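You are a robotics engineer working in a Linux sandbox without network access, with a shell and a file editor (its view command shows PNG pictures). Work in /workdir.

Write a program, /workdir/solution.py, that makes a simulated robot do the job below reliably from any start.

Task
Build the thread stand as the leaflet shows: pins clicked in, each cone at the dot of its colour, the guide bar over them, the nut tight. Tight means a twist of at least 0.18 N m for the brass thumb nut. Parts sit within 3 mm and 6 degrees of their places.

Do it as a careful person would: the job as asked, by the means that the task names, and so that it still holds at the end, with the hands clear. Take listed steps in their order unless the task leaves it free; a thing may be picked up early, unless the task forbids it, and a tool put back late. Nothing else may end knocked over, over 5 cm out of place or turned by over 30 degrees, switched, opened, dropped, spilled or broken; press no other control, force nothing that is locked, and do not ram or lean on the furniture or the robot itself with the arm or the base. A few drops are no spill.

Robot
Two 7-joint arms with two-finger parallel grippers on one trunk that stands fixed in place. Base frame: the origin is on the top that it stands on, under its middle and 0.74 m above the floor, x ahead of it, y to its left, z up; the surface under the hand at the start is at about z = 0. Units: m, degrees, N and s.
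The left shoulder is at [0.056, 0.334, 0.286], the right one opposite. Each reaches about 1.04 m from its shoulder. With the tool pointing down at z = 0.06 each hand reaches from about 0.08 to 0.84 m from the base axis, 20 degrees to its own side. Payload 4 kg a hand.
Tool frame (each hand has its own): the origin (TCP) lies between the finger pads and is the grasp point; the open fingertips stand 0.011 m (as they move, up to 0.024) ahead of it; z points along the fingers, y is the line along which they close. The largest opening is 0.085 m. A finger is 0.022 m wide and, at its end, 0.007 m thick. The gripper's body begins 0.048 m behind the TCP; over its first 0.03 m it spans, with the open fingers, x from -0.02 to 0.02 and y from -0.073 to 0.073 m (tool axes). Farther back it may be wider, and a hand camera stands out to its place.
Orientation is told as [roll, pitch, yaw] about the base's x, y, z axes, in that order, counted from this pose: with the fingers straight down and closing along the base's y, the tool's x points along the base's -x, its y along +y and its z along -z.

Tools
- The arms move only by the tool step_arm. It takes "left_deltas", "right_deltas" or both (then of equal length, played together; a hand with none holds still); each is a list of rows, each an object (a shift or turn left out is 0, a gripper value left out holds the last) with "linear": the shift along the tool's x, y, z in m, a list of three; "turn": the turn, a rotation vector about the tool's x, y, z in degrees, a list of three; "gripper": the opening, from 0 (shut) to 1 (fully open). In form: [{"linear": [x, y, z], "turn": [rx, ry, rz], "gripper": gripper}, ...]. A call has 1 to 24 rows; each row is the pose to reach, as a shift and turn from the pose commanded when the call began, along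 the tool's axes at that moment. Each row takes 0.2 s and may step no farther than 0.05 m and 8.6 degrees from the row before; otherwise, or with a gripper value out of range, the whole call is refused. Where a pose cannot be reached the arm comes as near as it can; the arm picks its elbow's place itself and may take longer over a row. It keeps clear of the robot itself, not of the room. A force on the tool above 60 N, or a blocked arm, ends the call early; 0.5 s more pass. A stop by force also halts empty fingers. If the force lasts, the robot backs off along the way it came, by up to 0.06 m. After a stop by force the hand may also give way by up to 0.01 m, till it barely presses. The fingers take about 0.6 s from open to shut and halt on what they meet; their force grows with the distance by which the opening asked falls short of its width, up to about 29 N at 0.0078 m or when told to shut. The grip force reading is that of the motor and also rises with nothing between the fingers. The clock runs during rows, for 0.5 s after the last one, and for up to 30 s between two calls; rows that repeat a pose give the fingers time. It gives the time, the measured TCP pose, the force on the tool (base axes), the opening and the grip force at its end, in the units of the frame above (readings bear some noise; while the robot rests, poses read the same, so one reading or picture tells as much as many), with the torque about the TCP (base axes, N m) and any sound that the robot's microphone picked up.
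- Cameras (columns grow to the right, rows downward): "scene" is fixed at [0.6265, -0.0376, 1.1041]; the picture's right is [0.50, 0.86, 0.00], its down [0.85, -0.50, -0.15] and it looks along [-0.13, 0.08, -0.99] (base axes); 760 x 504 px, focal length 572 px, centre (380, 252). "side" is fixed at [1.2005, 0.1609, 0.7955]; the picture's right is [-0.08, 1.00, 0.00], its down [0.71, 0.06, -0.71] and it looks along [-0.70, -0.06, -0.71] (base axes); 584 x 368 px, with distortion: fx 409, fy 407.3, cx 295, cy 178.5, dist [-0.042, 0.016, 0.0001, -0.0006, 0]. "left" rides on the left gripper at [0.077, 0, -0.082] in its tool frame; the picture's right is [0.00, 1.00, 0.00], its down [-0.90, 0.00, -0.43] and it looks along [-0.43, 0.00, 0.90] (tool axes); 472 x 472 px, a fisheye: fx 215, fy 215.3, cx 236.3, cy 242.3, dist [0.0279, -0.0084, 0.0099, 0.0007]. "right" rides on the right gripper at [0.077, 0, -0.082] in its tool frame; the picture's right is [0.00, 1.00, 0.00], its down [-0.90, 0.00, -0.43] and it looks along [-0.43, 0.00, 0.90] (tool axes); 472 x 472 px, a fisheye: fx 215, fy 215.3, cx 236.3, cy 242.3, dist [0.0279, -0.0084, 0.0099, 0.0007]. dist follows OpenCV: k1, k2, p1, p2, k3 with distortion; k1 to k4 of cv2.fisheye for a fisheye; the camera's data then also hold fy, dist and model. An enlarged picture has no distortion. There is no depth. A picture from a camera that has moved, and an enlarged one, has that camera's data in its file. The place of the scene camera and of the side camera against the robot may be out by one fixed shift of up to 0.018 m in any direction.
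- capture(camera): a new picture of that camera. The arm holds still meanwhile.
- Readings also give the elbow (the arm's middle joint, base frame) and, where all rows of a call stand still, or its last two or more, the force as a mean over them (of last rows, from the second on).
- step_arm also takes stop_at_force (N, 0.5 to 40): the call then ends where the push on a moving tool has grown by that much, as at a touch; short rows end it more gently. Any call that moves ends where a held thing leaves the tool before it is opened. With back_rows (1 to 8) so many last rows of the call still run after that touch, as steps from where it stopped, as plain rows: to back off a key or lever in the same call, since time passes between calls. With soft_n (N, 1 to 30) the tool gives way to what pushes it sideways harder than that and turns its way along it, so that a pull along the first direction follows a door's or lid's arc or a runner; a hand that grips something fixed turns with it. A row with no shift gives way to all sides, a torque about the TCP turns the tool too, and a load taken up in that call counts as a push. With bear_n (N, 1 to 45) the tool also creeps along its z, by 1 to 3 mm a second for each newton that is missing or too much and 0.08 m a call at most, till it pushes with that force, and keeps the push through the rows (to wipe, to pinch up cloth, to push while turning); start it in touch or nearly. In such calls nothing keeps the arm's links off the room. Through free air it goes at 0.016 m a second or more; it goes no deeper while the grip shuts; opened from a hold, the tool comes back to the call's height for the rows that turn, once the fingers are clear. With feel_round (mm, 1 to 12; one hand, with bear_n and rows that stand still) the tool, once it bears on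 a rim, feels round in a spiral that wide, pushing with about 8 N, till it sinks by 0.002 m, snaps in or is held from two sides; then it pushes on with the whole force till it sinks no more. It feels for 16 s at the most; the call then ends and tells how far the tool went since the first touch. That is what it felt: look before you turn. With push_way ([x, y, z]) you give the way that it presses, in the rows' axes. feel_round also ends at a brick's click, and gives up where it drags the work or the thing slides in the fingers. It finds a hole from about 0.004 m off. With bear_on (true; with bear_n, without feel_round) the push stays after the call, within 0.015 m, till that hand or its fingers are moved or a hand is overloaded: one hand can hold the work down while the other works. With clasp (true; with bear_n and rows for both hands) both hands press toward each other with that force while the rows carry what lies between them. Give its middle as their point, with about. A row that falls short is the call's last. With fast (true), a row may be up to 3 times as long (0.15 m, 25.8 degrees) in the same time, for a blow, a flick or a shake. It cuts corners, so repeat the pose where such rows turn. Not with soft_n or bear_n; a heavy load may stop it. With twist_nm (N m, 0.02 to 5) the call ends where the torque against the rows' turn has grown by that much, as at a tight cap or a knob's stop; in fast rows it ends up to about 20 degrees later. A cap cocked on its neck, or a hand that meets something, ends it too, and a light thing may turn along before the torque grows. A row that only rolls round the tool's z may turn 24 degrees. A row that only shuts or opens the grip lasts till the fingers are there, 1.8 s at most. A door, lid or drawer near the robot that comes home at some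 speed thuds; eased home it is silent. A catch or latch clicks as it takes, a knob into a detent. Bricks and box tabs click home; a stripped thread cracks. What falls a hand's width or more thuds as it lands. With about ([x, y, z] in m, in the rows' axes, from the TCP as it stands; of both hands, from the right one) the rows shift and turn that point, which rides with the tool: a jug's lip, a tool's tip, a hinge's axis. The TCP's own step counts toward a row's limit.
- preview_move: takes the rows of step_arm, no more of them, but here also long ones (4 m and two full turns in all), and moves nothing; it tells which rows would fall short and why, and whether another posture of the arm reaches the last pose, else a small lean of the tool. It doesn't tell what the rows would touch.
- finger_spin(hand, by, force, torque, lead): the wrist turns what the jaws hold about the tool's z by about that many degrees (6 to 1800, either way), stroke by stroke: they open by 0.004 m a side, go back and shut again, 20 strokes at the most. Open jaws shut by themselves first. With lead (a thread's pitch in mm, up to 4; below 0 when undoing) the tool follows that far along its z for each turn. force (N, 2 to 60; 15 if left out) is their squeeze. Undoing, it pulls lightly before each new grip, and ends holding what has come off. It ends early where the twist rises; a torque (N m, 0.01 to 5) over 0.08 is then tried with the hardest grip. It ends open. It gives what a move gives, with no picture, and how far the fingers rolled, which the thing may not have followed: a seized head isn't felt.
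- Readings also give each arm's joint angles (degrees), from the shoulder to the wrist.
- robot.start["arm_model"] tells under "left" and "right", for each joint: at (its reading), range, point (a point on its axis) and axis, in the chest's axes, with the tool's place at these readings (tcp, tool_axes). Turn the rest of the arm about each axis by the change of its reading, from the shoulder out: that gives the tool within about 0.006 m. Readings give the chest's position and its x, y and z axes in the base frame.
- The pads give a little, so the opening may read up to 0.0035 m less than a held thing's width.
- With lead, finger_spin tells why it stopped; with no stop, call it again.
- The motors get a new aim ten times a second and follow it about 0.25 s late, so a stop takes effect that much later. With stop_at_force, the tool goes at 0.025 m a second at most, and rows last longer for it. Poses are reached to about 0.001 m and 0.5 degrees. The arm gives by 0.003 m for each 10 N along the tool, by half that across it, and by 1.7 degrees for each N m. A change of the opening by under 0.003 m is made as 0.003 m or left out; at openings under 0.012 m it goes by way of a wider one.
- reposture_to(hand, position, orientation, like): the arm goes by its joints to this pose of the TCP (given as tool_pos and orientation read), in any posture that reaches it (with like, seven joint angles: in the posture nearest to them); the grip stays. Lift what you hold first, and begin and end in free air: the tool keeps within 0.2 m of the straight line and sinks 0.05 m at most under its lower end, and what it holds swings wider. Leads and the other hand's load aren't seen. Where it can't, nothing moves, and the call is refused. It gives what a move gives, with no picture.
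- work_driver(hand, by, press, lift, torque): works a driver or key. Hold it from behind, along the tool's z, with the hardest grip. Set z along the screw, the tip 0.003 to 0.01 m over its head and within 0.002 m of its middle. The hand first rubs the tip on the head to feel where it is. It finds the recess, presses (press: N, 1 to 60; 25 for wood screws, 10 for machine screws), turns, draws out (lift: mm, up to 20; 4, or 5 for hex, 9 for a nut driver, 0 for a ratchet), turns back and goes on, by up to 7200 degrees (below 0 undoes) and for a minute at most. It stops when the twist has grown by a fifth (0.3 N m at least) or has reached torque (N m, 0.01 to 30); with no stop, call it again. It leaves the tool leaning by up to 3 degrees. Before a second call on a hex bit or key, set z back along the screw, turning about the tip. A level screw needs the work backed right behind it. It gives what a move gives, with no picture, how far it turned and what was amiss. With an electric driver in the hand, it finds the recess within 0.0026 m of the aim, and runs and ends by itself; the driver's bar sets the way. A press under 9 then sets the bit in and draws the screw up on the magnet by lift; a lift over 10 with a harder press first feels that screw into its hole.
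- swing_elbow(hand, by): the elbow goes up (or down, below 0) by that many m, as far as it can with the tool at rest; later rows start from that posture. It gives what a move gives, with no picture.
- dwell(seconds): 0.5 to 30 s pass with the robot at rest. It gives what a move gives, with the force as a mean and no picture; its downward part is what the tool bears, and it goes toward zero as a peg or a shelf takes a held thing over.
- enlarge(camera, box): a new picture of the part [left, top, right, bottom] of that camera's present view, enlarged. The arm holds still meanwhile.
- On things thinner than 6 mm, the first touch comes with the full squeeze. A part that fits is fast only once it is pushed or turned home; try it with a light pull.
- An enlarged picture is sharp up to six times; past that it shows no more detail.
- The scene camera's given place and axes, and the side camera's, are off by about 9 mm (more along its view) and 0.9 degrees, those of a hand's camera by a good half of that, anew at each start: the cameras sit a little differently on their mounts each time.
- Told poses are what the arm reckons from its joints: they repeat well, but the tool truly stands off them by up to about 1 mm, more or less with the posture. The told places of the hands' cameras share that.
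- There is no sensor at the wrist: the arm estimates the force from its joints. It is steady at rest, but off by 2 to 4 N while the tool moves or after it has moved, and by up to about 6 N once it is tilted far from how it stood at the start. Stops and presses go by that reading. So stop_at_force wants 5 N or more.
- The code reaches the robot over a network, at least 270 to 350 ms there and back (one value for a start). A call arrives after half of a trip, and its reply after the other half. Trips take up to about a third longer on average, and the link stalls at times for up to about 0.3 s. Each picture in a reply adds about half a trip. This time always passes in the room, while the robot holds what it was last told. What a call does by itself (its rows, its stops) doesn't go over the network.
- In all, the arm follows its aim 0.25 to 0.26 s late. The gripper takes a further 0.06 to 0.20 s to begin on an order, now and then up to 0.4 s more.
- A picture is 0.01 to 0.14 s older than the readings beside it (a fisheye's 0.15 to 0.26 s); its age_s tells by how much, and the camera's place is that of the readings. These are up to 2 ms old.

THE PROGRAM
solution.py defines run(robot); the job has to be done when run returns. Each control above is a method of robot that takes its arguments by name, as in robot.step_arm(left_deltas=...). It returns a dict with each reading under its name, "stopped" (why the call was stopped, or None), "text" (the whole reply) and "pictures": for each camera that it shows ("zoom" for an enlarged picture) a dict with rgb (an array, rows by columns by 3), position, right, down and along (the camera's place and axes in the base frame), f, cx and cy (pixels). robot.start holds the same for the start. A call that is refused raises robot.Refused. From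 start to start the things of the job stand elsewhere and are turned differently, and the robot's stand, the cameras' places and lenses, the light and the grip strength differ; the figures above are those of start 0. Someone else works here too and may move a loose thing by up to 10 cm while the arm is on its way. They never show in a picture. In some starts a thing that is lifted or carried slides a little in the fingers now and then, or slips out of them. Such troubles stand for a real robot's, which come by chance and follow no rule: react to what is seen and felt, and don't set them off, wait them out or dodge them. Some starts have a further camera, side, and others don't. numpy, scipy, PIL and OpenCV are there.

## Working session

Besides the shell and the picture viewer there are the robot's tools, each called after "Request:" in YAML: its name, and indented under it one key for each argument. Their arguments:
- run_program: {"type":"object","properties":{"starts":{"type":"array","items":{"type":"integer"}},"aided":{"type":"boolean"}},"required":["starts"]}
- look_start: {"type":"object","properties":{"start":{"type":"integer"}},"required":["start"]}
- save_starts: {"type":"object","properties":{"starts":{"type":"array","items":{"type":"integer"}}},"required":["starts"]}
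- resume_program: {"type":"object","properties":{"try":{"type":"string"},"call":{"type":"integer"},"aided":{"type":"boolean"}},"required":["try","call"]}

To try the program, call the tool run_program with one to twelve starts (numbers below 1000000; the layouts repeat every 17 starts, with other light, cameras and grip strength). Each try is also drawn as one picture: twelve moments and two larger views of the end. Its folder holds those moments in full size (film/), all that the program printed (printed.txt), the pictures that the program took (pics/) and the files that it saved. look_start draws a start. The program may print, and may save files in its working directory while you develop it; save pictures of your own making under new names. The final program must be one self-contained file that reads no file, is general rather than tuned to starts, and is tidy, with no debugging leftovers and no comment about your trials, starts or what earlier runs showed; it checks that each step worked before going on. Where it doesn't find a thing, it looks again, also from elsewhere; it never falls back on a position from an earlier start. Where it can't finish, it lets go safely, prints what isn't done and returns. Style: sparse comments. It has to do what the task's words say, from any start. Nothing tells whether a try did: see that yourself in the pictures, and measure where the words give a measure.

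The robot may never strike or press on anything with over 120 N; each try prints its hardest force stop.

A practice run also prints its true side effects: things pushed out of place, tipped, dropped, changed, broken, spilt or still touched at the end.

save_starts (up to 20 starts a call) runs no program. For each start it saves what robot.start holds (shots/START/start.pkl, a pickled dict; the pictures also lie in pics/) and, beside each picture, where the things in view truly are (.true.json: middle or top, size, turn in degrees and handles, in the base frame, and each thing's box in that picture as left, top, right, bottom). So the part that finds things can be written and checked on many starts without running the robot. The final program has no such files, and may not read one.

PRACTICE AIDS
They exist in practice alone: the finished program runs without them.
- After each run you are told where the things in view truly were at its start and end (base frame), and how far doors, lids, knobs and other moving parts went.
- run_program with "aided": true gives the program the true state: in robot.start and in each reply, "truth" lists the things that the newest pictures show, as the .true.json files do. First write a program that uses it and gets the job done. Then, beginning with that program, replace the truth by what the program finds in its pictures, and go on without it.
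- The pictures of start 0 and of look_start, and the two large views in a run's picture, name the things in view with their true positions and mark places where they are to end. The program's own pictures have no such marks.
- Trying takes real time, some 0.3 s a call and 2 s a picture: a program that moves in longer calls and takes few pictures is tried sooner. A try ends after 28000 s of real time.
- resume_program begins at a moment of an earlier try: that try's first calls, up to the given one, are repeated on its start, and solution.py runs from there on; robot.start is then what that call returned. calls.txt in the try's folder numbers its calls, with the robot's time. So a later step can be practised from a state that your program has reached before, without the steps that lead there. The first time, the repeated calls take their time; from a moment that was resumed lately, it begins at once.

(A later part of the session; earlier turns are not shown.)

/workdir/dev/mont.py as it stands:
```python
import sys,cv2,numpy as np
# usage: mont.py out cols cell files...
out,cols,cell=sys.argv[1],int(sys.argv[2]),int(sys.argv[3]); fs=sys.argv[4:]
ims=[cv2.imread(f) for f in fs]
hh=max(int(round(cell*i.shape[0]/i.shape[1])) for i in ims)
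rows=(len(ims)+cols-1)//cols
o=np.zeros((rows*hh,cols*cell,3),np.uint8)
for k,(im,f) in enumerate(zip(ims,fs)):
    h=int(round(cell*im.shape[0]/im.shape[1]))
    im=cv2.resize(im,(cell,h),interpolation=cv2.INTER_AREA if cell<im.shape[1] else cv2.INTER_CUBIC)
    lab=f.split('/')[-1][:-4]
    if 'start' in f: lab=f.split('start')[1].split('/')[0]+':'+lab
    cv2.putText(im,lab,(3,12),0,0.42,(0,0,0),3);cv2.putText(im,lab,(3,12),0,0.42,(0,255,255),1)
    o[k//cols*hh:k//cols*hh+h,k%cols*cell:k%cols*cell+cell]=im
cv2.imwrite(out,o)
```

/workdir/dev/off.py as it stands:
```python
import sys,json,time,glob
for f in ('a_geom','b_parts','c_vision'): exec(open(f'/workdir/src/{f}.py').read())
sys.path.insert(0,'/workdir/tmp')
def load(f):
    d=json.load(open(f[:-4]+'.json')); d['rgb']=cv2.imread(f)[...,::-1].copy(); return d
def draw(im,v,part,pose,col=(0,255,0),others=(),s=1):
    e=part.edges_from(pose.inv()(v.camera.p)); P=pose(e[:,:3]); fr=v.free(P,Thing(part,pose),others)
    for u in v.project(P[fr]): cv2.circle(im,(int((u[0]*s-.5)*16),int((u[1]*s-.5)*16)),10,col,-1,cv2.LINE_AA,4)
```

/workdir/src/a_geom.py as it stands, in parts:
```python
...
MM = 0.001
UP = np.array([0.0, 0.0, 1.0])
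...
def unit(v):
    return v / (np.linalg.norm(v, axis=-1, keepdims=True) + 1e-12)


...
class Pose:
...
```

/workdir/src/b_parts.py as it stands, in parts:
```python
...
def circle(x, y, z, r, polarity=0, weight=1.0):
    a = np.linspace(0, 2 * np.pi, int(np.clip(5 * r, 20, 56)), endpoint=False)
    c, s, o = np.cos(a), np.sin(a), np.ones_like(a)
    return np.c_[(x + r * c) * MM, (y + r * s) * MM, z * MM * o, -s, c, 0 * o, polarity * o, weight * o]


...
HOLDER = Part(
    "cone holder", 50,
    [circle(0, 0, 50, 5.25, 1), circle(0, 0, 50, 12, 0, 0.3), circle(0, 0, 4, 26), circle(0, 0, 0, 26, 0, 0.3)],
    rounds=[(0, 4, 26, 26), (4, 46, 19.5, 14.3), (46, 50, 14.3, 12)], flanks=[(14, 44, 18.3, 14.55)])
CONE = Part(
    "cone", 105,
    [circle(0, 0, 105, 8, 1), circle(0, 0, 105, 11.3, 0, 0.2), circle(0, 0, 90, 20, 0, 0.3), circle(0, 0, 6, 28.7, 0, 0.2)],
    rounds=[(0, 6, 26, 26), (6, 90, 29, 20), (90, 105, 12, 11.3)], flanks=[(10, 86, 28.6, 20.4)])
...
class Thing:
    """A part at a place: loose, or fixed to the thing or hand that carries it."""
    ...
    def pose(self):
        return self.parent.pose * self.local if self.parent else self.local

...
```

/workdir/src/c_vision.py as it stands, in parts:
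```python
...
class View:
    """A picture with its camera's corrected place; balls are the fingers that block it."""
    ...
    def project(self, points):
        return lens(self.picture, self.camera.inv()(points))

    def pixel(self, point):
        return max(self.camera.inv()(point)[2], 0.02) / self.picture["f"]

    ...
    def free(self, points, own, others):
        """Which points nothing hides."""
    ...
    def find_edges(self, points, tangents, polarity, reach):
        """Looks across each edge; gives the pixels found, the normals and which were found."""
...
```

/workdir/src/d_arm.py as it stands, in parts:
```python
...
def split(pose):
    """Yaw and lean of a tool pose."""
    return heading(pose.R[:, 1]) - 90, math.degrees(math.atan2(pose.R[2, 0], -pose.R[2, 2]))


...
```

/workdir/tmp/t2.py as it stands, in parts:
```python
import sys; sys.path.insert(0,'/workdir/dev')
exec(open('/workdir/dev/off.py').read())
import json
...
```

Request:
run_program:
  starts: [3,4,5,6,7,8]

```text
start 3: the program crashed; ended at 75 s after 28 calls; force stops 0; side effects: none; picture: runs/015_start3/film.png
truly, at the start (base frame, m): thread stand base middle [0.402, 0.132, 0.024], turned -108.0 degrees; cone holder middle [0.558, 0.017, 0.025], turned 90.0 degrees; red thread cone middle [0.65, 0.493, 0.053], turned -15.0 degrees; cone holder middle [0.491, 0.476, 0.025], turned 52.0 degrees; yellow thread cone middle [0.419, 0.39, 0.053], turned -100.0 degrees; cone holder middle [0.759, 0.406, 0.025], turned 77.0 degrees; blue thread cone middle [0.539, 0.3, 0.053], turned 125.0 degrees; square mast middle [0.319, -0.063, 0.127], turned 61.0 degrees; thread guide bar middle [0.137, -0.038, 0.019], turned 54.0 degrees; spool pin middle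 [0.248, -0.192, 0.051], turned 61.0 degrees; spool pin middle [0.271, -0.151, 0.051], turned 61.0 degrees; spool pin middle [0.294, -0.11, 0.051], turned 61.0 degrees; brass thumb nut middle [0.439, -0.047, 0.008], turned -108.0 degrees; thread stand leaflet middle [0.292, 0.5, 0.133], turned 45.0 degrees; black thread cone middle [0.612, 0.35, 0.053], turned 45.0 degrees; pin block middle [0.284, -0.126, 0.013], turned 61.0 degrees
truly, at the end (base frame, m): thread stand base middle [0.402, 0.132, 0.024], turned -108.0 degrees; cone holder middle [0.558, 0.017, 0.025], turned 90.0 degrees; red thread cone middle [0.65, 0.493, 0.053], turned -15.0 degrees; cone holder middle [0.491, 0.476, 0.025], turned 52.0 degrees; yellow thread cone middle [0.419, 0.39, 0.053], turned -100.0 degrees; cone holder middle [0.759, 0.406, 0.025], turned 77.0 degrees; blue thread cone middle [0.539, 0.3, 0.053], turned 125.0 degrees; square mast middle [0.319, -0.063, 0.127], turned 61.0 degrees; thread guide bar middle [0.137, -0.038, 0.019], turned 54.0 degrees; spool pin middle [0.248, -0.192, 0.051], turned 61.0 degrees; spool pin middle [0.271, -0.151, 0.051], turned 61.0 degrees; spool pin middle [0.294, -0.11, 0.051], turned 61.0 degrees; brass thumb nut middle [0.439, -0.047, 0.008], turned -108.0 degrees; black thread cone middle [0.612, 0.35, 0.053], turned 45.0 degrees; pin block middle [0.284, -0.126, 0.013], turned 61.0 degrees; wooden rest middle [0.143, -0.043, 0.007], turned 54.0 degrees
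Traceback (most recent call last):
  File "solution.py", line 1331, in run
    Job(robot).build()
    ~~~~~~~~~~~~~~~~^^
  File "solution.py", line 1386, in g
    try: r = f(self, *a, **k)
             ~^^^^^^^^^^^^^^^
  File "solution.py", line 1317, in build
    dots = max(cell.dot_votes, key=cell.dot_votes.count)
ValueError: max() iterable argument is empty

start 4: the program crashed; ended at 72 s after 26 calls; force stops 0; side effects: none; picture: runs/015_start4/film.png
truly, at the start (base frame, m): thread stand base middle [0.342, 0.156, 0.024], turned 164.0 degrees; cone holder middle [0.683, 0.293, 0.025], turned 162.0 degrees; red thread cone middle [0.757, 0.418, 0.053], turned 63.0 degrees; cone holder middle [0.729, 0.215, 0.025], turned 37.0 degrees; yellow thread cone middle [0.496, 0.428, 0.053], turned -68.0 degrees; cone holder middle [0.609, 0.459, 0.025], turned 171.0 degrees; blue thread cone middle [0.578, 0.183, 0.053], turned -15.0 degrees; square mast middle [0.379, -0.077, 0.127], turned 48.0 degrees; thread guide bar middle [0.195, -0.04, 0.019], turned 32.0 degrees; spool pin middle [0.28, -0.186, 0.051], turned 48.0 degrees; spool pin middle [0.312, -0.151, 0.051], turned 48.0 degrees; spool pin middle [0.343, -0.116, 0.051], turned 48.0 degrees; brass thumb nut middle [0.556, 0.076, 0.008], turned 129.0 degrees; black thread cone middle [0.612, 0.35, 0.053], turned 45.0 degrees; pin block middle [0.33, -0.13, 0.013], turned 48.0 degrees; thread stand leaflet middle [0.423, 0.589, 0.133], turned 49.0 degrees
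truly, at the end (base frame, m): thread stand base middle [0.342, 0.156, 0.024], turned 164.0 degrees; cone holder middle [0.683, 0.293, 0.025], turned 162.0 degrees; red thread cone middle [0.757, 0.418, 0.053], turned 63.0 degrees; cone holder middle [0.729, 0.215, 0.025], turned 37.0 degrees; yellow thread cone middle [0.496, 0.428, 0.053], turned -68.0 degrees; cone holder middle [0.609, 0.459, 0.025], turned 171.0 degrees; blue thread cone middle [0.578, 0.183, 0.053], turned -15.0 degrees; square mast middle [0.379, -0.077, 0.127], turned 48.0 degrees; thread guide bar middle [0.195, -0.04, 0.019], turned 32.0 degrees; spool pin middle [0.28, -0.186, 0.051], turned 48.0 degrees; spool pin middle [0.312, -0.151, 0.051], turned 48.0 degrees; spool pin middle [0.343, -0.116, 0.051], turned 48.0 degrees; brass thumb nut middle [0.556, 0.076, 0.008], turned 129.0 degrees; wooden rest middle [0.199, -0.047, 0.007], turned 32.0 degrees; black thread cone middle [0.612, 0.35, 0.053], turned 45.0 degrees; pin block middle [0.33, -0.13, 0.013], turned 48.0 degrees
Traceback (most recent call last):
  File "solution.py", line 1331, in run
    Job(robot).build()
    ~~~~~~~~~~~~~~~~^^
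  File "solution.py", line 1386, in g
    try: r = f(self, *a, **k)
             ~^^^^^^^^^^^^^^^
  File "solution.py", line 1317, in build
    dots = max(cell.dot_votes, key=cell.dot_votes.count)
ValueError: max() iterable argument is empty

start 5: the program crashed; ended at 75 s after 26 calls; force stops 0; side effects: none; picture: runs/015_start5/film.png
truly, at the start (base frame, m): thread stand base middle [0.352, 0.125, 0.024], turned 179.0 degrees; cone holder middle [0.641, 0.151, 0.025], turned -83.0 degrees; red thread cone middle [0.687, 0.362, 0.053], turned 43.0 degrees; cone holder middle [0.84, 0.355, 0.025], turned -76.0 degrees; yellow thread cone middle [0.503, 0.402, 0.053], turned -136.0 degrees; cone holder middle [0.582, 0.039, 0.025], turned -109.0 degrees; blue thread cone middle [0.495, 0.269, 0.053], turned 24.0 degrees; square mast middle [0.438, -0.101, 0.127], turned 41.0 degrees; thread guide bar middle [0.107, -0.056, 0.019], turned 47.0 degrees; spool pin middle [0.327, -0.197, 0.051], turned 41.0 degrees; spool pin middle [0.363, -0.166, 0.051], turned 41.0 degrees; spool pin middle [0.398, -0.135, 0.051], turned 41.0 degrees; brass thumb nut middle [0.469, -0.038, 0.008], turned -81.0 degrees; thread stand leaflet middle [0.308, 0.478, 0.133], turned 45.0 degrees; pin block middle [0.384, -0.148, 0.013], turned 41.0 degrees; black thread cone middle [0.612, 0.279, 0.053], turned 45.0 degrees
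truly, at the end (base frame, m): thread stand base middle [0.352, 0.125, 0.024], turned 179.0 degrees; cone holder middle [0.641, 0.151, 0.025], turned -83.0 degrees; red thread cone middle [0.687, 0.362, 0.053], turned 43.0 degrees; cone holder middle [0.84, 0.355, 0.025], turned -76.0 degrees; yellow thread cone middle [0.503, 0.402, 0.053], turned -136.0 degrees; cone holder middle [0.582, 0.039, 0.025], turned -109.0 degrees; blue thread cone middle [0.495, 0.269, 0.053], turned 24.0 degrees; square mast middle [0.438, -0.101, 0.127], turned 41.0 degrees; thread guide bar middle [0.107, -0.056, 0.019], turned 47.0 degrees; spool pin middle [0.327, -0.197, 0.051], turned 41.0 degrees; spool pin middle [0.363, -0.166, 0.051], turned 41.0 degrees; spool pin middle [0.398, -0.135, 0.051], turned 41.0 degrees; brass thumb nut middle [0.469, -0.038, 0.008], turned -81.0 degrees; black thread cone middle [0.612, 0.279, 0.053], turned 45.0 degrees; pin block middle [0.384, -0.148, 0.013], turned 41.0 degrees; thread stand leaflet middle [0.308, 0.478, 0.133], turned 45.0 degrees
Traceback (most recent call last):
  File "solution.py", line 1331, in run
    Job(robot).build()
    ~~~~~~~~~~~~~~~~^^
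  File "solution.py", line 1386, in g
    try: r = f(self, *a, **k)
             ~^^^^^^^^^^^^^^^
  File "solution.py", line 1317, in build
    dots = max(cell.dot_votes, key=cell.dot_votes.count)
ValueError: max() iterable argument is empty

start 6: the program ran to its end; ended at 401 s after 190 calls; force stops 0; side effects: none; picture: runs/015_start6/film.png
truly, at the start (base frame, m): thread stand base middle [0.485, 0.149, 0.024], turned 129.0 degrees; cone holder middle [0.671, 0.247, 0.025], turned -25.0 degrees; red thread cone middle [0.777, 0.444, 0.053], turned 160.0 degrees; cone holder middle [0.618, 0.493, 0.025], turned 4.0 degrees; yellow thread cone middle [0.487, 0.403, 0.053], turned 73.0 degrees; cone holder middle [0.83, 0.332, 0.025], turned 12.0 degrees; blue thread cone middle [0.563, 0.267, 0.053], turned 61.0 degrees; square mast middle [0.356, -0.091, 0.127], turned 37.0 degrees; thread guide bar middle [0.259, 0.071, 0.019], turned 65.0 degrees; spool pin middle [0.239, -0.18, 0.051], turned 37.0 degrees; spool pin middle [0.276, -0.151, 0.051], turned 37.0 degrees; spool pin middle [0.314, -0.123, 0.051], turned 37.0 degrees; brass thumb nut middle [0.442, -0.01, 0.008], turned -6.0 degrees; thread stand leaflet middle [0.356, 0.523, 0.133], turned 47.0 degrees; pin block middle [0.299, -0.134, 0.013], turned 37.0 degrees; wooden rest middle [0.266, 0.068, 0.007], turned 65.0 degrees
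truly, at the end (base frame, m): thread stand base middle [0.485, 0.149, 0.024], turned 129.0 degrees; cone holder middle [0.451, 0.221, 0.045], turned 162.0 degrees; red thread cone middle [0.547, 0.1, 0.078], turned -150.0 degrees; cone holder middle [0.548, 0.1, 0.045], turned -8.0 degrees; yellow thread cone middle [0.487, 0.403, 0.053], turned 73.0 degrees; cone holder middle [0.499, 0.16, 0.045], turned 121.0 degrees; blue thread cone middle [0.563, 0.267, 0.053], turned 61.0 degrees; square mast middle [0.356, -0.091, 0.127], turned 37.0 degrees; thread guide bar middle [0.259, 0.071, 0.019], turned 65.0 degrees; spool pin middle [0.548, 0.099, 0.051], turned -132.0 degrees; spool pin middle [0.499, 0.16, 0.051], turned -91.0 degrees; spool pin middle [0.451, 0.221, 0.051], turned 29.0 degrees; brass thumb nut middle [0.442, -0.01, 0.008], turned -6.0 degrees; black thread cone middle [0.612, 0.35, 0.053], turned 45.0 degrees; wooden rest middle [0.266, 0.068, 0.007], turned 65.0 degrees; pin block middle [0.298, -0.134, 0.013], turned 37.0 degrees
Not finished: the red cone is not in its seat

start 7: the program crashed; ended at 74 s after 28 calls; force stops 0; side effects: none; picture: runs/015_start7/film.png
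truly, at the start (base frame, m): thread stand base middle [0.343, 0.129, 0.024], turned 142.0 degrees; cone holder middle [0.574, 0.17, 0.025], turned 13.0 degrees; red thread cone middle [0.571, 0.475, 0.053], turned 113.0 degrees; cone holder middle [0.701, 0.476, 0.025], turned 37.0 degrees; yellow thread cone middle [0.523, 0.374, 0.053], turned 121.0 degrees; cone holder middle [0.798, 0.333, 0.025], turned -32.0 degrees; blue thread cone middle [0.453, 0.239, 0.053], turned 72.0 degrees; square mast middle [0.334, -0.076, 0.127], turned 43.0 degrees; thread guide bar middle [0.195, -0.011, 0.019], turned 30.0 degrees; spool pin middle [0.226, -0.175, 0.051], turned 43.0 degrees; spool pin middle [0.26, -0.143, 0.051], turned 43.0 degrees; spool pin middle [0.295, -0.111, 0.051], turned 43.0 degrees; brass thumb nut middle [0.487, 0.041, 0.008], turned 46.0 degrees; pin block middle [0.281, -0.124, 0.013], turned 43.0 degrees; wooden rest middle [0.199, -0.018, 0.007], turned 30.0 degrees; thread stand leaflet middle [0.304, 0.55, 0.133], turned 43.0 degrees
truly, at the end (base frame, m): thread stand base middle [0.343, 0.129, 0.024], turned 142.0 degrees; cone holder middle [0.574, 0.17, 0.025], turned 13.0 degrees; red thread cone middle [0.571, 0.475, 0.053], turned 113.0 degrees; cone holder middle [0.701, 0.476, 0.025], turned 37.0 degrees; yellow thread cone middle [0.523, 0.374, 0.053], turned 121.0 degrees; cone holder middle [0.798, 0.333, 0.025], turned -32.0 degrees; blue thread cone middle [0.453, 0.239, 0.053], turned 72.0 degrees; square mast middle [0.334, -0.076, 0.127], turned 43.0 degrees; thread guide bar middle [0.195, -0.011, 0.019], turned 30.0 degrees; spool pin middle [0.226, -0.175, 0.051], turned 43.0 degrees; spool pin middle [0.26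, -0.143, 0.051], turned 43.0 degrees; spool pin middle [0.295, -0.111, 0.051], turned 43.0 degrees; brass thumb nut middle [0.487, 0.041, 0.008], turned 46.0 degrees; wooden rest middle [0.199, -0.018, 0.007], turned 30.0 degrees; pin block middle [0.281, -0.124, 0.013], turned 43.0 degrees; black thread cone middle [0.612, 0.35, 0.053], turned 45.0 degrees
Traceback (most recent call last):
  File "solution.py", line 1331, in run
    Job(robot).build()
    ~~~~~~~~~~~~~~~~^^
  File "solution.py", line 1386, in g
    try: r = f(self, *a, **k)
             ~^^^^^^^^^^^^^^^
  File "solution.py", line 1317, in build
    dots = max(cell.dot_votes, key=cell.dot_votes.count)
ValueError: max() iterable argument is empty

start 8: the program ran to its end; ended at 528 s after 275 calls; force stops 0; side effects: none; picture: runs/015_start8/film.png
truly, at the start (base frame, m): thread stand base middle [0.363, 0.103, 0.024], turned -45.0 degrees; cone holder middle [0.692, 0.162, 0.025], turned 7.0 degrees; red thread cone middle [0.72, 0.298, 0.053], turned 18.0 degrees; cone holder middle [0.39, 0.272, 0.025], turned 31.0 degrees; yellow thread cone middle [0.481, 0.219, 0.053], turned -100.0 degrees; cone holder middle [0.565, 0.375, 0.025], turned 65.0 degrees; blue thread cone middle [0.583, 0.147, 0.053], turned -139.0 degrees; square mast middle [0.372, -0.085, 0.127], turned 53.0 degrees; thread guide bar middle [0.148, -0.013, 0.019], turned 37.0 degrees; spool pin middle [0.284, -0.203, 0.051], turned 53.0 degrees; spool pin middle [0.312, -0.165, 0.051], turned 53.0 degrees; spool pin middle [0.34, -0.128, 0.051], turned 53.0 degrees; brass thumb nut middle [0.517, -0.015, 0.008], turned 26.0 degrees; black thread cone middle [0.612, 0.279, 0.053], turned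 45.0 degrees; pin block middle [0.329, -0.143, 0.013], turned 53.0 degrees; thread stand leaflet middle [0.368, 0.511, 0.133], turned 41.0 degrees
truly, at the end (base frame, m): thread stand base middle [0.363, 0.103, 0.024], turned -45.0 degrees; cone holder middle [0.405, 0.034, 0.045], turned -119.0 degrees; red thread cone middle [0.294, 0.145, 0.078], turned 133.0 degrees; cone holder middle [0.295, 0.145, 0.045], turned 23.0 degrees; yellow thread cone middle [0.349, 0.088, 0.078], turned -45.0 degrees; cone holder middle [0.349, 0.089, 0.045], turned -120.0 degrees; blue thread cone middle [0.404, 0.034, 0.078], turned 95.0 degrees; square mast middle [0.395, 0.134, 0.143], turned 45.0 degrees; thread guide bar middle [0.372, 0.112, 0.248], turned -45.0 degrees; spool pin middle [0.295, 0.145, 0.051], turned -166.0 degrees; spool pin middle [0.35, 0.09, 0.051], turned -106.0 degrees; spool pin middle [0.404, 0.034, 0.051], turned 71.0 degrees; brass thumb nut middle [0.517, -0.015, 0.008], turned 26.0 degrees; black thread cone middle [0.612, 0.279, 0.053], turned 45.0 degrees; pin block middle [0.328, -0.143, 0.013], turned 53.0 degrees; wooden rest middle [0.152, -0.02, 0.007], turned 38.0 degrees
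Not finished: the guide bar is not in its seat
```

```bash
cd /workdir && grep -v '^  c' runs/015_start3/log.txt | cut -c1-200 | tail -32; echo; grep -v '^  c' runs/015_start6/log.txt | tail -14 | cut -c1-200; echo;  sed -n '/mount guide bar/,$p' runs/015_start8/log.txt | cut -c1-220
```

```text
6 21s   at guide bar [211.3  -99.75  14.  ] -126 tilt 0
6 21s   at blue cone [533.59 295.65   0.  ] 0 tilt 0
6 21s   at black cone [606.44 345.62   0.  ] 0 tilt 0
6 21s   at yellow cone [413.57 387.15   0.  ] 0 tilt 0
6 21s   at cone holder [485.9  473.87   0.  ] 0 tilt 0
6 21s   at cone holder [551.94  12.51   0.  ] 0 tilt 0
6 21s   at pin block [ 280.79 -124.38    0.  ] -119 tilt 0
6 21s   at pin [317.19 -58.81   6.  ] -119 tilt 0
6 21s   at pin [294.38 -99.9    6.  ] -119 tilt 0
6 21s   at pin [ 271.57 -141.      6.  ] -119 tilt 0
6 21s   at mast [ 245.85 -187.34    4.  ] -119 tilt 0
6 21s   at nut [432.4  -50.52   0.  ] 0 tilt 0
6 21s   at red cone [645.26 489.67   0.  ] 0 tilt 0
6 21s   at cone holder [755.11 401.92   0.  ] 0 tilt 0
6 21s -> calibrate left
10 39s     calibrate find base [ 0.18  1.58 -7.07] -107.5 sup 1.0 seen 0.98
10 39s     calibrate fit base [-0.14 -0.01 -0.3 ] [-0.17  0.26  0.04] sup 0.99 seen 0.98
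12 44s     calibrate find base [ 9.55 -2.22 -7.69] -107.4 sup 0.83 seen 0.93
12 44s     calibrate fit base [-0.06  0.1  -0.04] [ 0.32  0.16 -0.02] sup 0.88 seen 0.93
14 47s     calibrate find base [ 0.5  -0.07 -7.3 ] -107.4 sup 0.83 seen 0.94
14 47s     calibrate fit base [-0.13  0.16  0.06] [ 0.57  0.42 -0.04] sup 0.82 seen 0.94
18 55s     calibrate find base [-9.93  2.59 -6.95] -107.5 sup 0.89 seen 0.96
18 55s     calibrate fit base [-0.23 -0.01 -0.44] [-0.11  0.36  0.02] sup 0.93 seen 0.96
22 64s     calibrate find base [ 7.51  7.91 -6.73] -107.5 sup 0.87 seen 0.93
22 64s     calibrate fit base [-0.2   0.07 -0.25] [0.3  0.58 0.02] sup 0.87 seen 0.94
24 68s     calibrate find base [-1.61 -0.03 -6.34] -107.5 sup 0.84 seen 0.93
24 68s     calibrate fit base [ 0.02  0.   -0.01] [ 0.   -0.07 -0.  ] sup 0.84 seen 0.93
26 71s     calibrate find base [-4.38 -4.06 -7.92] -107.5 sup 0.83 seen 0.94
26 71s     calibrate fit base [ 0.26 -0.15  0.43] [-0.54 -0.74 -0.02] sup 0.85 seen 0.94
28 75s     calibrate find base [-0.52 -3.73 -8.14] -107.7 sup 0.83 seen 0.93
28 75s     calibrate fit base [-0.08 -0.02 -0.25] [-0.4   0.15  0.12] sup 0.86 seen 0.93
28 75s   calibrated [-3.14 -1.63 -7.46] [-0.14 -0.31  0.15] [383.7  138.62  -0.81] -107.703 set()

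162 344s     gauge fit cone holder [-0.22  0.    0.42] [0.35 0.29 0.  ] sup 0.76 seen 0.69
162 344s     gauge best_of cone holder [0.29 0.39 0.6 ] [ 0.62 -0.15 -0.01] sup 0.72 seen 0.7
167 357s   entered [ 0.19 -0.55 -0.15] 0.3 F [-0.4  0.2  4.4]
170 361s     inspect fit cone holder [ 0.18 -0.44  1.26] [-0.25  0.2  -0.  ] sup 0.89 seen 0.74
170 361s == mount red cone
170 361s   plan left [-180.   12.] [778.92 448.31   0.  ]
172 366s     refind find cone [-2.13 -4.32  0.45] -0.0 sup 0.71 seen 0.94
175 371s     fetch fit cone [-0.05  0.53  0.1 ] [0.08 0.03 0.  ] sup 0.62 seen 0.91
181 385s     fit_base fit base [-0.66 -0.31 -0.06] [0.   0.   0.05] sup 0.99 seen 0.59
182 385s     gauge fit cone [ 0.74 -0.36  0.27] [-0.33 -0.43 -0.  ] sup 0.68 seen 0.89
182 385s     gauge best_of cone [ 0.75 -0.37  0.26] [-0.34 -0.44 -0.  ] sup 0.68 seen 0.89
187 397s   entered [-0.42  0.25 -0.85] 0.2 F [ 0.8 -0.5  1.2]
190 400s     inspect fit cone [0.01 0.03 0.89] [-0.6  -0.45 -0.  ] sup 0.53 seen 0.94
190 400s !! TROUBLE in inspect the red cone is not in its seat

254 492s == mount guide bar
254 492s   plan left [-232.    0.] [129.31   8.69  14.  ]
  c 255 step_arm l 22  [0.1341, 0.0027, 0.1141] [-0.2, 0.0, 128.1] F [2.0, 0.6, 0.2] Tz 0.01 o 0.0459 0 q 88 21 14 123 -8 36 -17 
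  c 256 step_arm l 1  [0.1343, 0.0023, 0.1168] [-0.2, 0.1, 128.1] F [2.4, 0.2, 0.8] Tz -0.05 o 0.0459 0 q 88 21 14 123 -8 37 -17 
257 499s     refind find guide bar [-0.17  2.61 -0.  ] 37.3 sup 0.99 seen 1.0
  c 258 step_arm l 1  [0.1342, 0.005, 0.101] [0.2, 0.0, 127.2] F [1.7, -0.1, 0.7] Tz -0.07 o 0.0459 0 q 86 23 12 125 -9 33 -15 
  c 259 step_arm l 14 {'stop_at_force': 10} [0.134, 0.0046, 0.0357] [0.2, 0.0, 127.2] F [1.5, -0.4, -0.4] Tz 0.03 o 0.0459 0 q 83 32 8 128 -12 20 -12 
260 505s     fetch fit guide bar [-0.06 -0.07  0.08] [-0.07 -0.08  0.01] sup 0.99 seen 1.0
  c 261 step_arm l 2  [0.1342, 0.004, 0.038] [0.1, 0.3, 127.1] F [3.1, 0.0, 4.4] Tz 0.04 o 0.024 34 q 83 32 8 128 -12 21 -12 
  c 262 step_arm l 4  [0.1343, 0.004, 0.0662] [0.1, 0.2, 127.2] F [0.0, 0.3, -2.0] Tz 0.09 o 0.024 34 q 84 28 10 127 -11 26 -13 
  c 263 step_arm l 16  [0.355, 0.1628, 0.3134] [0.0, 0.3, 44.5] F [0.1, 0.2, -0.7] Tz -0.06 o 0.024 34 q 40 5 13 101 -1 75 108 
264 513s     fit_base fit base [-0.13 -0.06 -0.17] [ 0.    0.   -0.07] sup 0.96 seen 0.47
265 513s     survey_seat best_of mast [-0.01  0.02  0.03] [-0.05  0.04  0.  ] sup 0.93 seen 0.32
266 513s     gauge fit guide bar [-0.23 -0.08 -0.27] [-0.19  0.11  0.14] sup 0.96 seen 0.99
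266 513s     gauge best_of guide bar [-0.23 -0.08 -0.27] [-0.19  0.11  0.14] sup 0.96 seen 0.99
  c 267 step_arm l 3  [0.3901, 0.1284, 0.3065] [0.3, 0.1, 44.0] F [0.7, -0.3, 0.0] Tz 0.08 o 0.024 33 q 41 12 12 94 -2 75 108 
  c 268 step_arm l 1  [0.3891, 0.1282, 0.297] [0.3, 0.1, 44.0] F [1.4, -0.4, 0.5] Tz 0.1 o 0.024 34 q 41 12 12 95 -2 74 107 
  c 269 step_arm l 2  [0.3891, 0.1287, 0.2917] [0.3, 0.1, 44.0] F [1.5, 0.1, 0.2] Tz 0.13 o 0.024 34 q 43 12 15 96 -3 73 108 
  c 270 step_arm l 6 {'stop_at_force': 9} [0.3895, 0.1288, 0.2838] [0.3, 0.1, 44.0] F [0.7, -0.5, -0.3] Tz 0.07 o 0.024 34 q 43 12 15 97 -3 71 108 
  c 271 step_arm l 5 {'stop_at_force': 10} [0.39, 0.1283, 0.2692] [0.2, 0.1, 44.0] F [0.5, -0.2, 1.9] Tz 0.14 o 0.024 34 q 43 13 14 99 -4 68 109 
271 523s   entered [ 0.68 -0.59  0.21] 0.1 F [ 0.5 -0.2  1.9]
  c 272 step_arm l 2  [0.39, 0.1287, 0.2681] [0.2, 0.1, 44.0] F [0.4, -0.5, -0.5] Tz 0.11 o 0.0459 0 q 43 13 14 99 -4 68 109 
  c 273 step_arm l 4  [0.389, 0.1296, 0.3477] [0.1, 0.1, 44.0] F [1.2, 0.2, -0.1] Tz -0.03 o 0.0459 0 q 42 10 14 88 -2 82 108 
  c 274 step_arm l 1  [0.39, 0.1281, 0.3471] [0.3, 0.1, 44.0] F [0.5, 0.8, 0.2] Tz 0.07 o 0.0459 0 q 42 10 14 88 -2 82 108 
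275 527s     inspect fit guide bar [-0.54 -1.09 -0.08] [ 0.88 -0.77 -1.32] sup 0.36 seen 0.99
275 527s !! TROUBLE in inspect the guide bar is not in its seat
```

```bash
cd /workdir && python3 dev/mont.py tmp/m.png 3 472 $(ls runs/015_start6/v*.jpg | tail -3) $(ls runs/015_start8/v*.jpg | tail -3)
```

```text
(no output)
```

View /workdir/tmp/m.png

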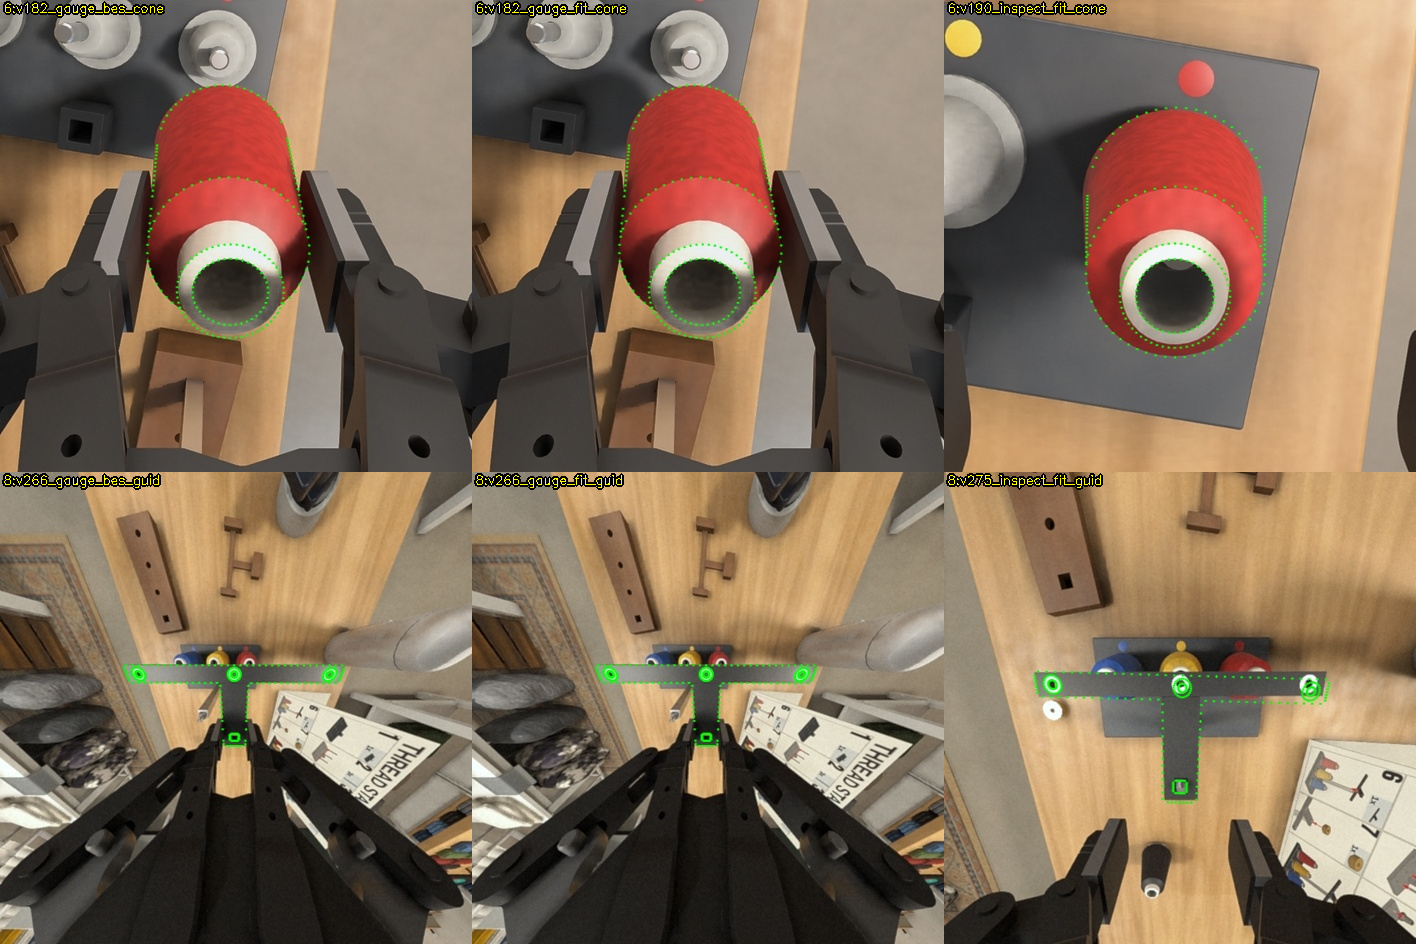

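```bash
cd /workdir && grep -v '^  c' runs/015_start3/log.txt | head -42 | cut -c1-150 | grep -v 'cone\|nut'; ls runs/015_start3/pics | head -20; python3 dev/mont.py tmp/m.png 2 760 runs/015_start3/v004_spot_fin_guid.jpg "runs/015_start3/v004_spot_fin_pin .jpg"
```

```text
4 21s     spot find base [377.88 134.77  -0.36] -107.9 sup 0.99 seen 0.98
4 21s     spot find base [354.18  60.52   0.3 ] -107.9 sup 0.59 seen 0.98
4 21s     spot find base [402.17 208.84   1.03] -107.8 sup 0.56 seen 0.99
4 21s     spot find base [342.56 146.06  -3.14] 72.2 sup 0.3 seen 0.98
4 21s     spot find guide bar [211.3  -99.75  12.94] -126.4 sup 0.88 seen 1.0
4 21s     spot find guide bar [211.58 -99.66  13.41] -126.4 sup 0.87 seen 1.0
4 21s     spot find guide bar [257.74 -37.1   13.29] -126.5 sup 0.66 seen 1.0
4 21s     spot find guide bar [257.73 -37.31  13.46] -126.6 sup 0.65 seen 1.0
4 21s     spot find pin block [ 280.79 -124.38    0.12] 61.0 sup 0.85 seen 0.69
4 21s     spot find pin block [325.79 433.17   1.39] 45.4 sup 0.66 seen 0.55
4 21s     spot find pin block [362.88 121.42   1.22] 72.2 sup 0.53 seen 0.77
4 21s     spot find pin block [373.53 154.11   1.5 ] 72.2 sup 0.53 seen 0.77
4 21s     gen fit pin [0. 0. 0.] [0. 0. 0.] sup 0.0 seen 0.0
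4 21s     gen fit pin [-0.06  0.19  0.  ] [ 0.06  0.02 -0.  ] sup 0.18 seen 0.69
4 21s     gen fit pin [ 1.04  0.59 -0.12] [-0.05  0.11 -0.  ] sup 0.16 seen 0.69
4 21s     gen fit mast [ 0.76  1.26 -0.1 ] [-0.21  0.2   0.  ] sup 0.18 seen 0.63
4 21s     gen fit pin [ 0.4  -0.54 -0.04] [ 0.15  0.06 -0.  ] sup 0.29 seen 0.69
4 21s     gen fit pin [ 1.18  0.23 -0.13] [0.   0.12 0.  ] sup 0.19 seen 0.69
4 21s     gen fit pin [-0.27 -0.05  0.03] [ 0.02 -0.02 -0.  ] sup 0.25 seen 0.69
4 21s     gen fit mast [0. 0. 0.] [0. 0. 0.] sup 0.0 seen 0.0
000_left.json
000_left.png
000_right.json
000_right.png
000_scene.json
000_scene.png
000_side.json
000_side.png
006_zoom.json
006_zoom.png
007_zoom.json
007_zoom.png
009_zoom.json
009_zoom.png
014_zoom.json
014_zoom.png
017_zoom.json
017_zoom.png
019_zoom.json
019_zoom.png
```

View /workdir/tmp/m.png

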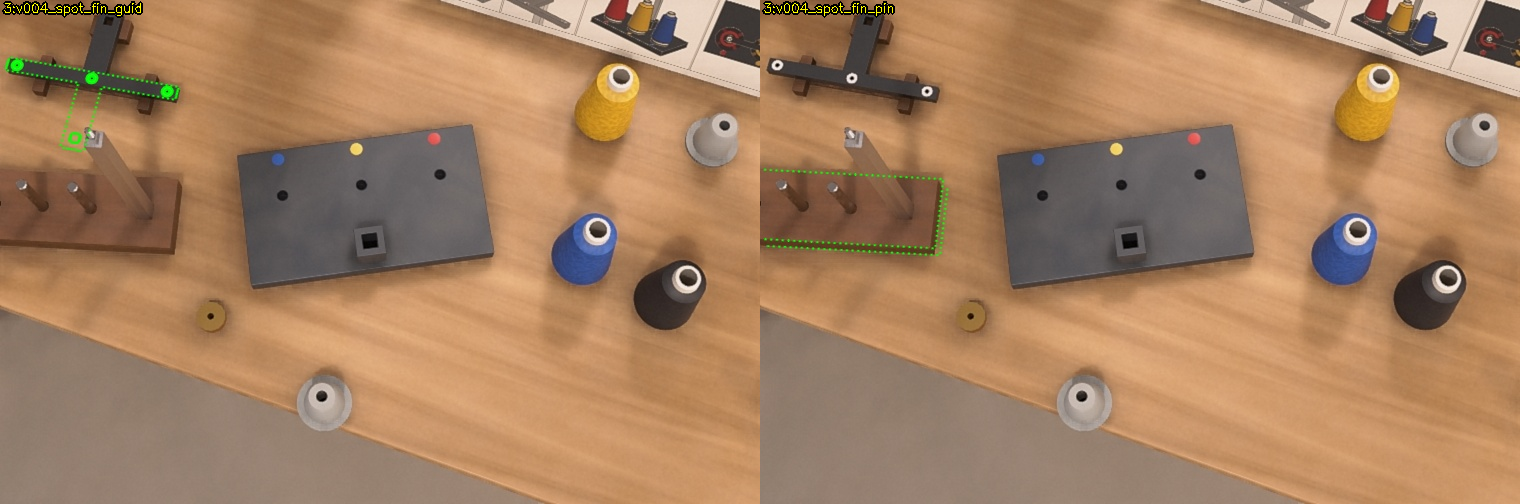

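```bash
cd /workdir && cat > tmp/res.py <<'EOF'
exec(open('/workdir/dev/off.py').read())
import re
np.set_printoptions(precision=2, suppress=True, linewidth=200)
def views(run, kind, part):
    log=open(f'runs/{run}/log.txt').read()
    m=re.search(r'calibrated \[(.*?)\] \[(.*?)\]',log); corr=np.r_[np.array(m[1].split(),float)*MM,np.radians(np.array(m[2].split(),float))]
    enl=[l for l in open(f'runs/{run}/calls.txt') if 'enlarge' in l]
    pics=sorted(glob.glob(f'runs/{run}/pics/*_zoom.png'))
    nums=[int(re.findall(r'\d+',l)[0]) for l in enl]
    out=[]; at=None
    for l in log.split('\n'):
        m=re.search(r'plan \w+ \[.*?\] \[(.*?)\]',l)
        if m: at=np.array(m[1].split(),float)*MM
        m=re.match(r'(\d+) \d+s +refind find '+part.name+r' \[(.*?)\]',l)
        if m: out.append((View(load(pics[nums.index(int(m[1]))]),corr),at+np.array(m[2].split(),float)*MM))
    return out
def prof(v,pose,r,z,pol):
    e=circle(0,0,z,r,pol); e=e[v.free(pose(e[:,:3]),Thing(PART,pose),[])]
    if len(e)<8: return None
    P=pose(e[:,:3]); px=v.pixel(P.mean(0))
    f,n,ok=v.find_edges(P,e[:,3:6]@pose.R.T,e[:,6],1.2*MM/px)
    rad=unit(e[:,:3]*[1,1,0])
    dr=((v.project(pose(e[:,:3]+rad*MM))-v.project(P))*n).sum(1); dz=((v.project(pose(e[:,:3]+UP*MM))-v.project(P))*n).sum(1)
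    d=((f-v.project(P))*n).sum(1)
    return np.c_[dr,dz,d][ok]*px/MM
for PART,circles in ((CONE,[(8,105,1),(11.3,105,0),(20,90,0),(28.7,6,0),(12,90,0)]),(HOLDER,[(5.25,50,1),(12,50,0),(26,4,0),(26,0,0)])):
    vs=[x for run in ('013_start2','015_start8','015_start6','013_start1') for x in views(run,'refind',PART)]
    for r,z,pol in circles:
        rows=[]
        for v,p in vs:
            fit=v.fit(PART,Pose([*p[:2],0]),[2*MM,2*MM,0.1*MM,0,0,0],1.5*MM)
            a=prof(v,fit.pose,r,z,pol)
            if a is not None: rows.append(a)
        a=np.vstack(rows); s=least_squares(lambda x:a[:,:2]@x-a[:,2],[0,0],loss='cauchy',f_scale=0.2)
        print(PART.name,r,z,'dr,dz',s.x,'mad',np.median(abs(s.fun)).round(2),'p80',np.percentile(abs(s.fun),80).round(2),len(a))
EOF
head -5 runs/015_start8/calls.txt; python3 tmp/res.py
```

```text
1 2.7 s step_arm
2 12.0 s reposture_to
3 20.1 s reposture_to
4 20.4 s enlarge
5 28.4 s enlarge
cone 8 105 dr,dz [0.09 0.02] mad 0.03 p80 0.06 320
cone 11.3 105 dr,dz [-0.29 -0.99] mad 0.05 p80 0.14 445
cone 20 90 dr,dz [-0.19 -0.15] mad 0.06 p80 0.12 433
cone 28.7 6 dr,dz [0.26 4.2 ] mad 0.1 p80 0.2 193
cone 12 90 dr,dz [-0.25  2.25] mad 0.4 p80 1.07 167
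cone holder 5.25 50 dr,dz [ 0.06 -0.02] mad 0.03 p80 0.06 312
cone holder 12 50 dr,dz [0.04 0.01] mad 0.05 p80 0.12 650
cone holder 26 4 dr,dz [0.06 0.63] mad 0.07 p80 0.16 532
cone holder 26 0 dr,dz [0.02 4.3 ] mad 0.08 p80 0.28 304
```

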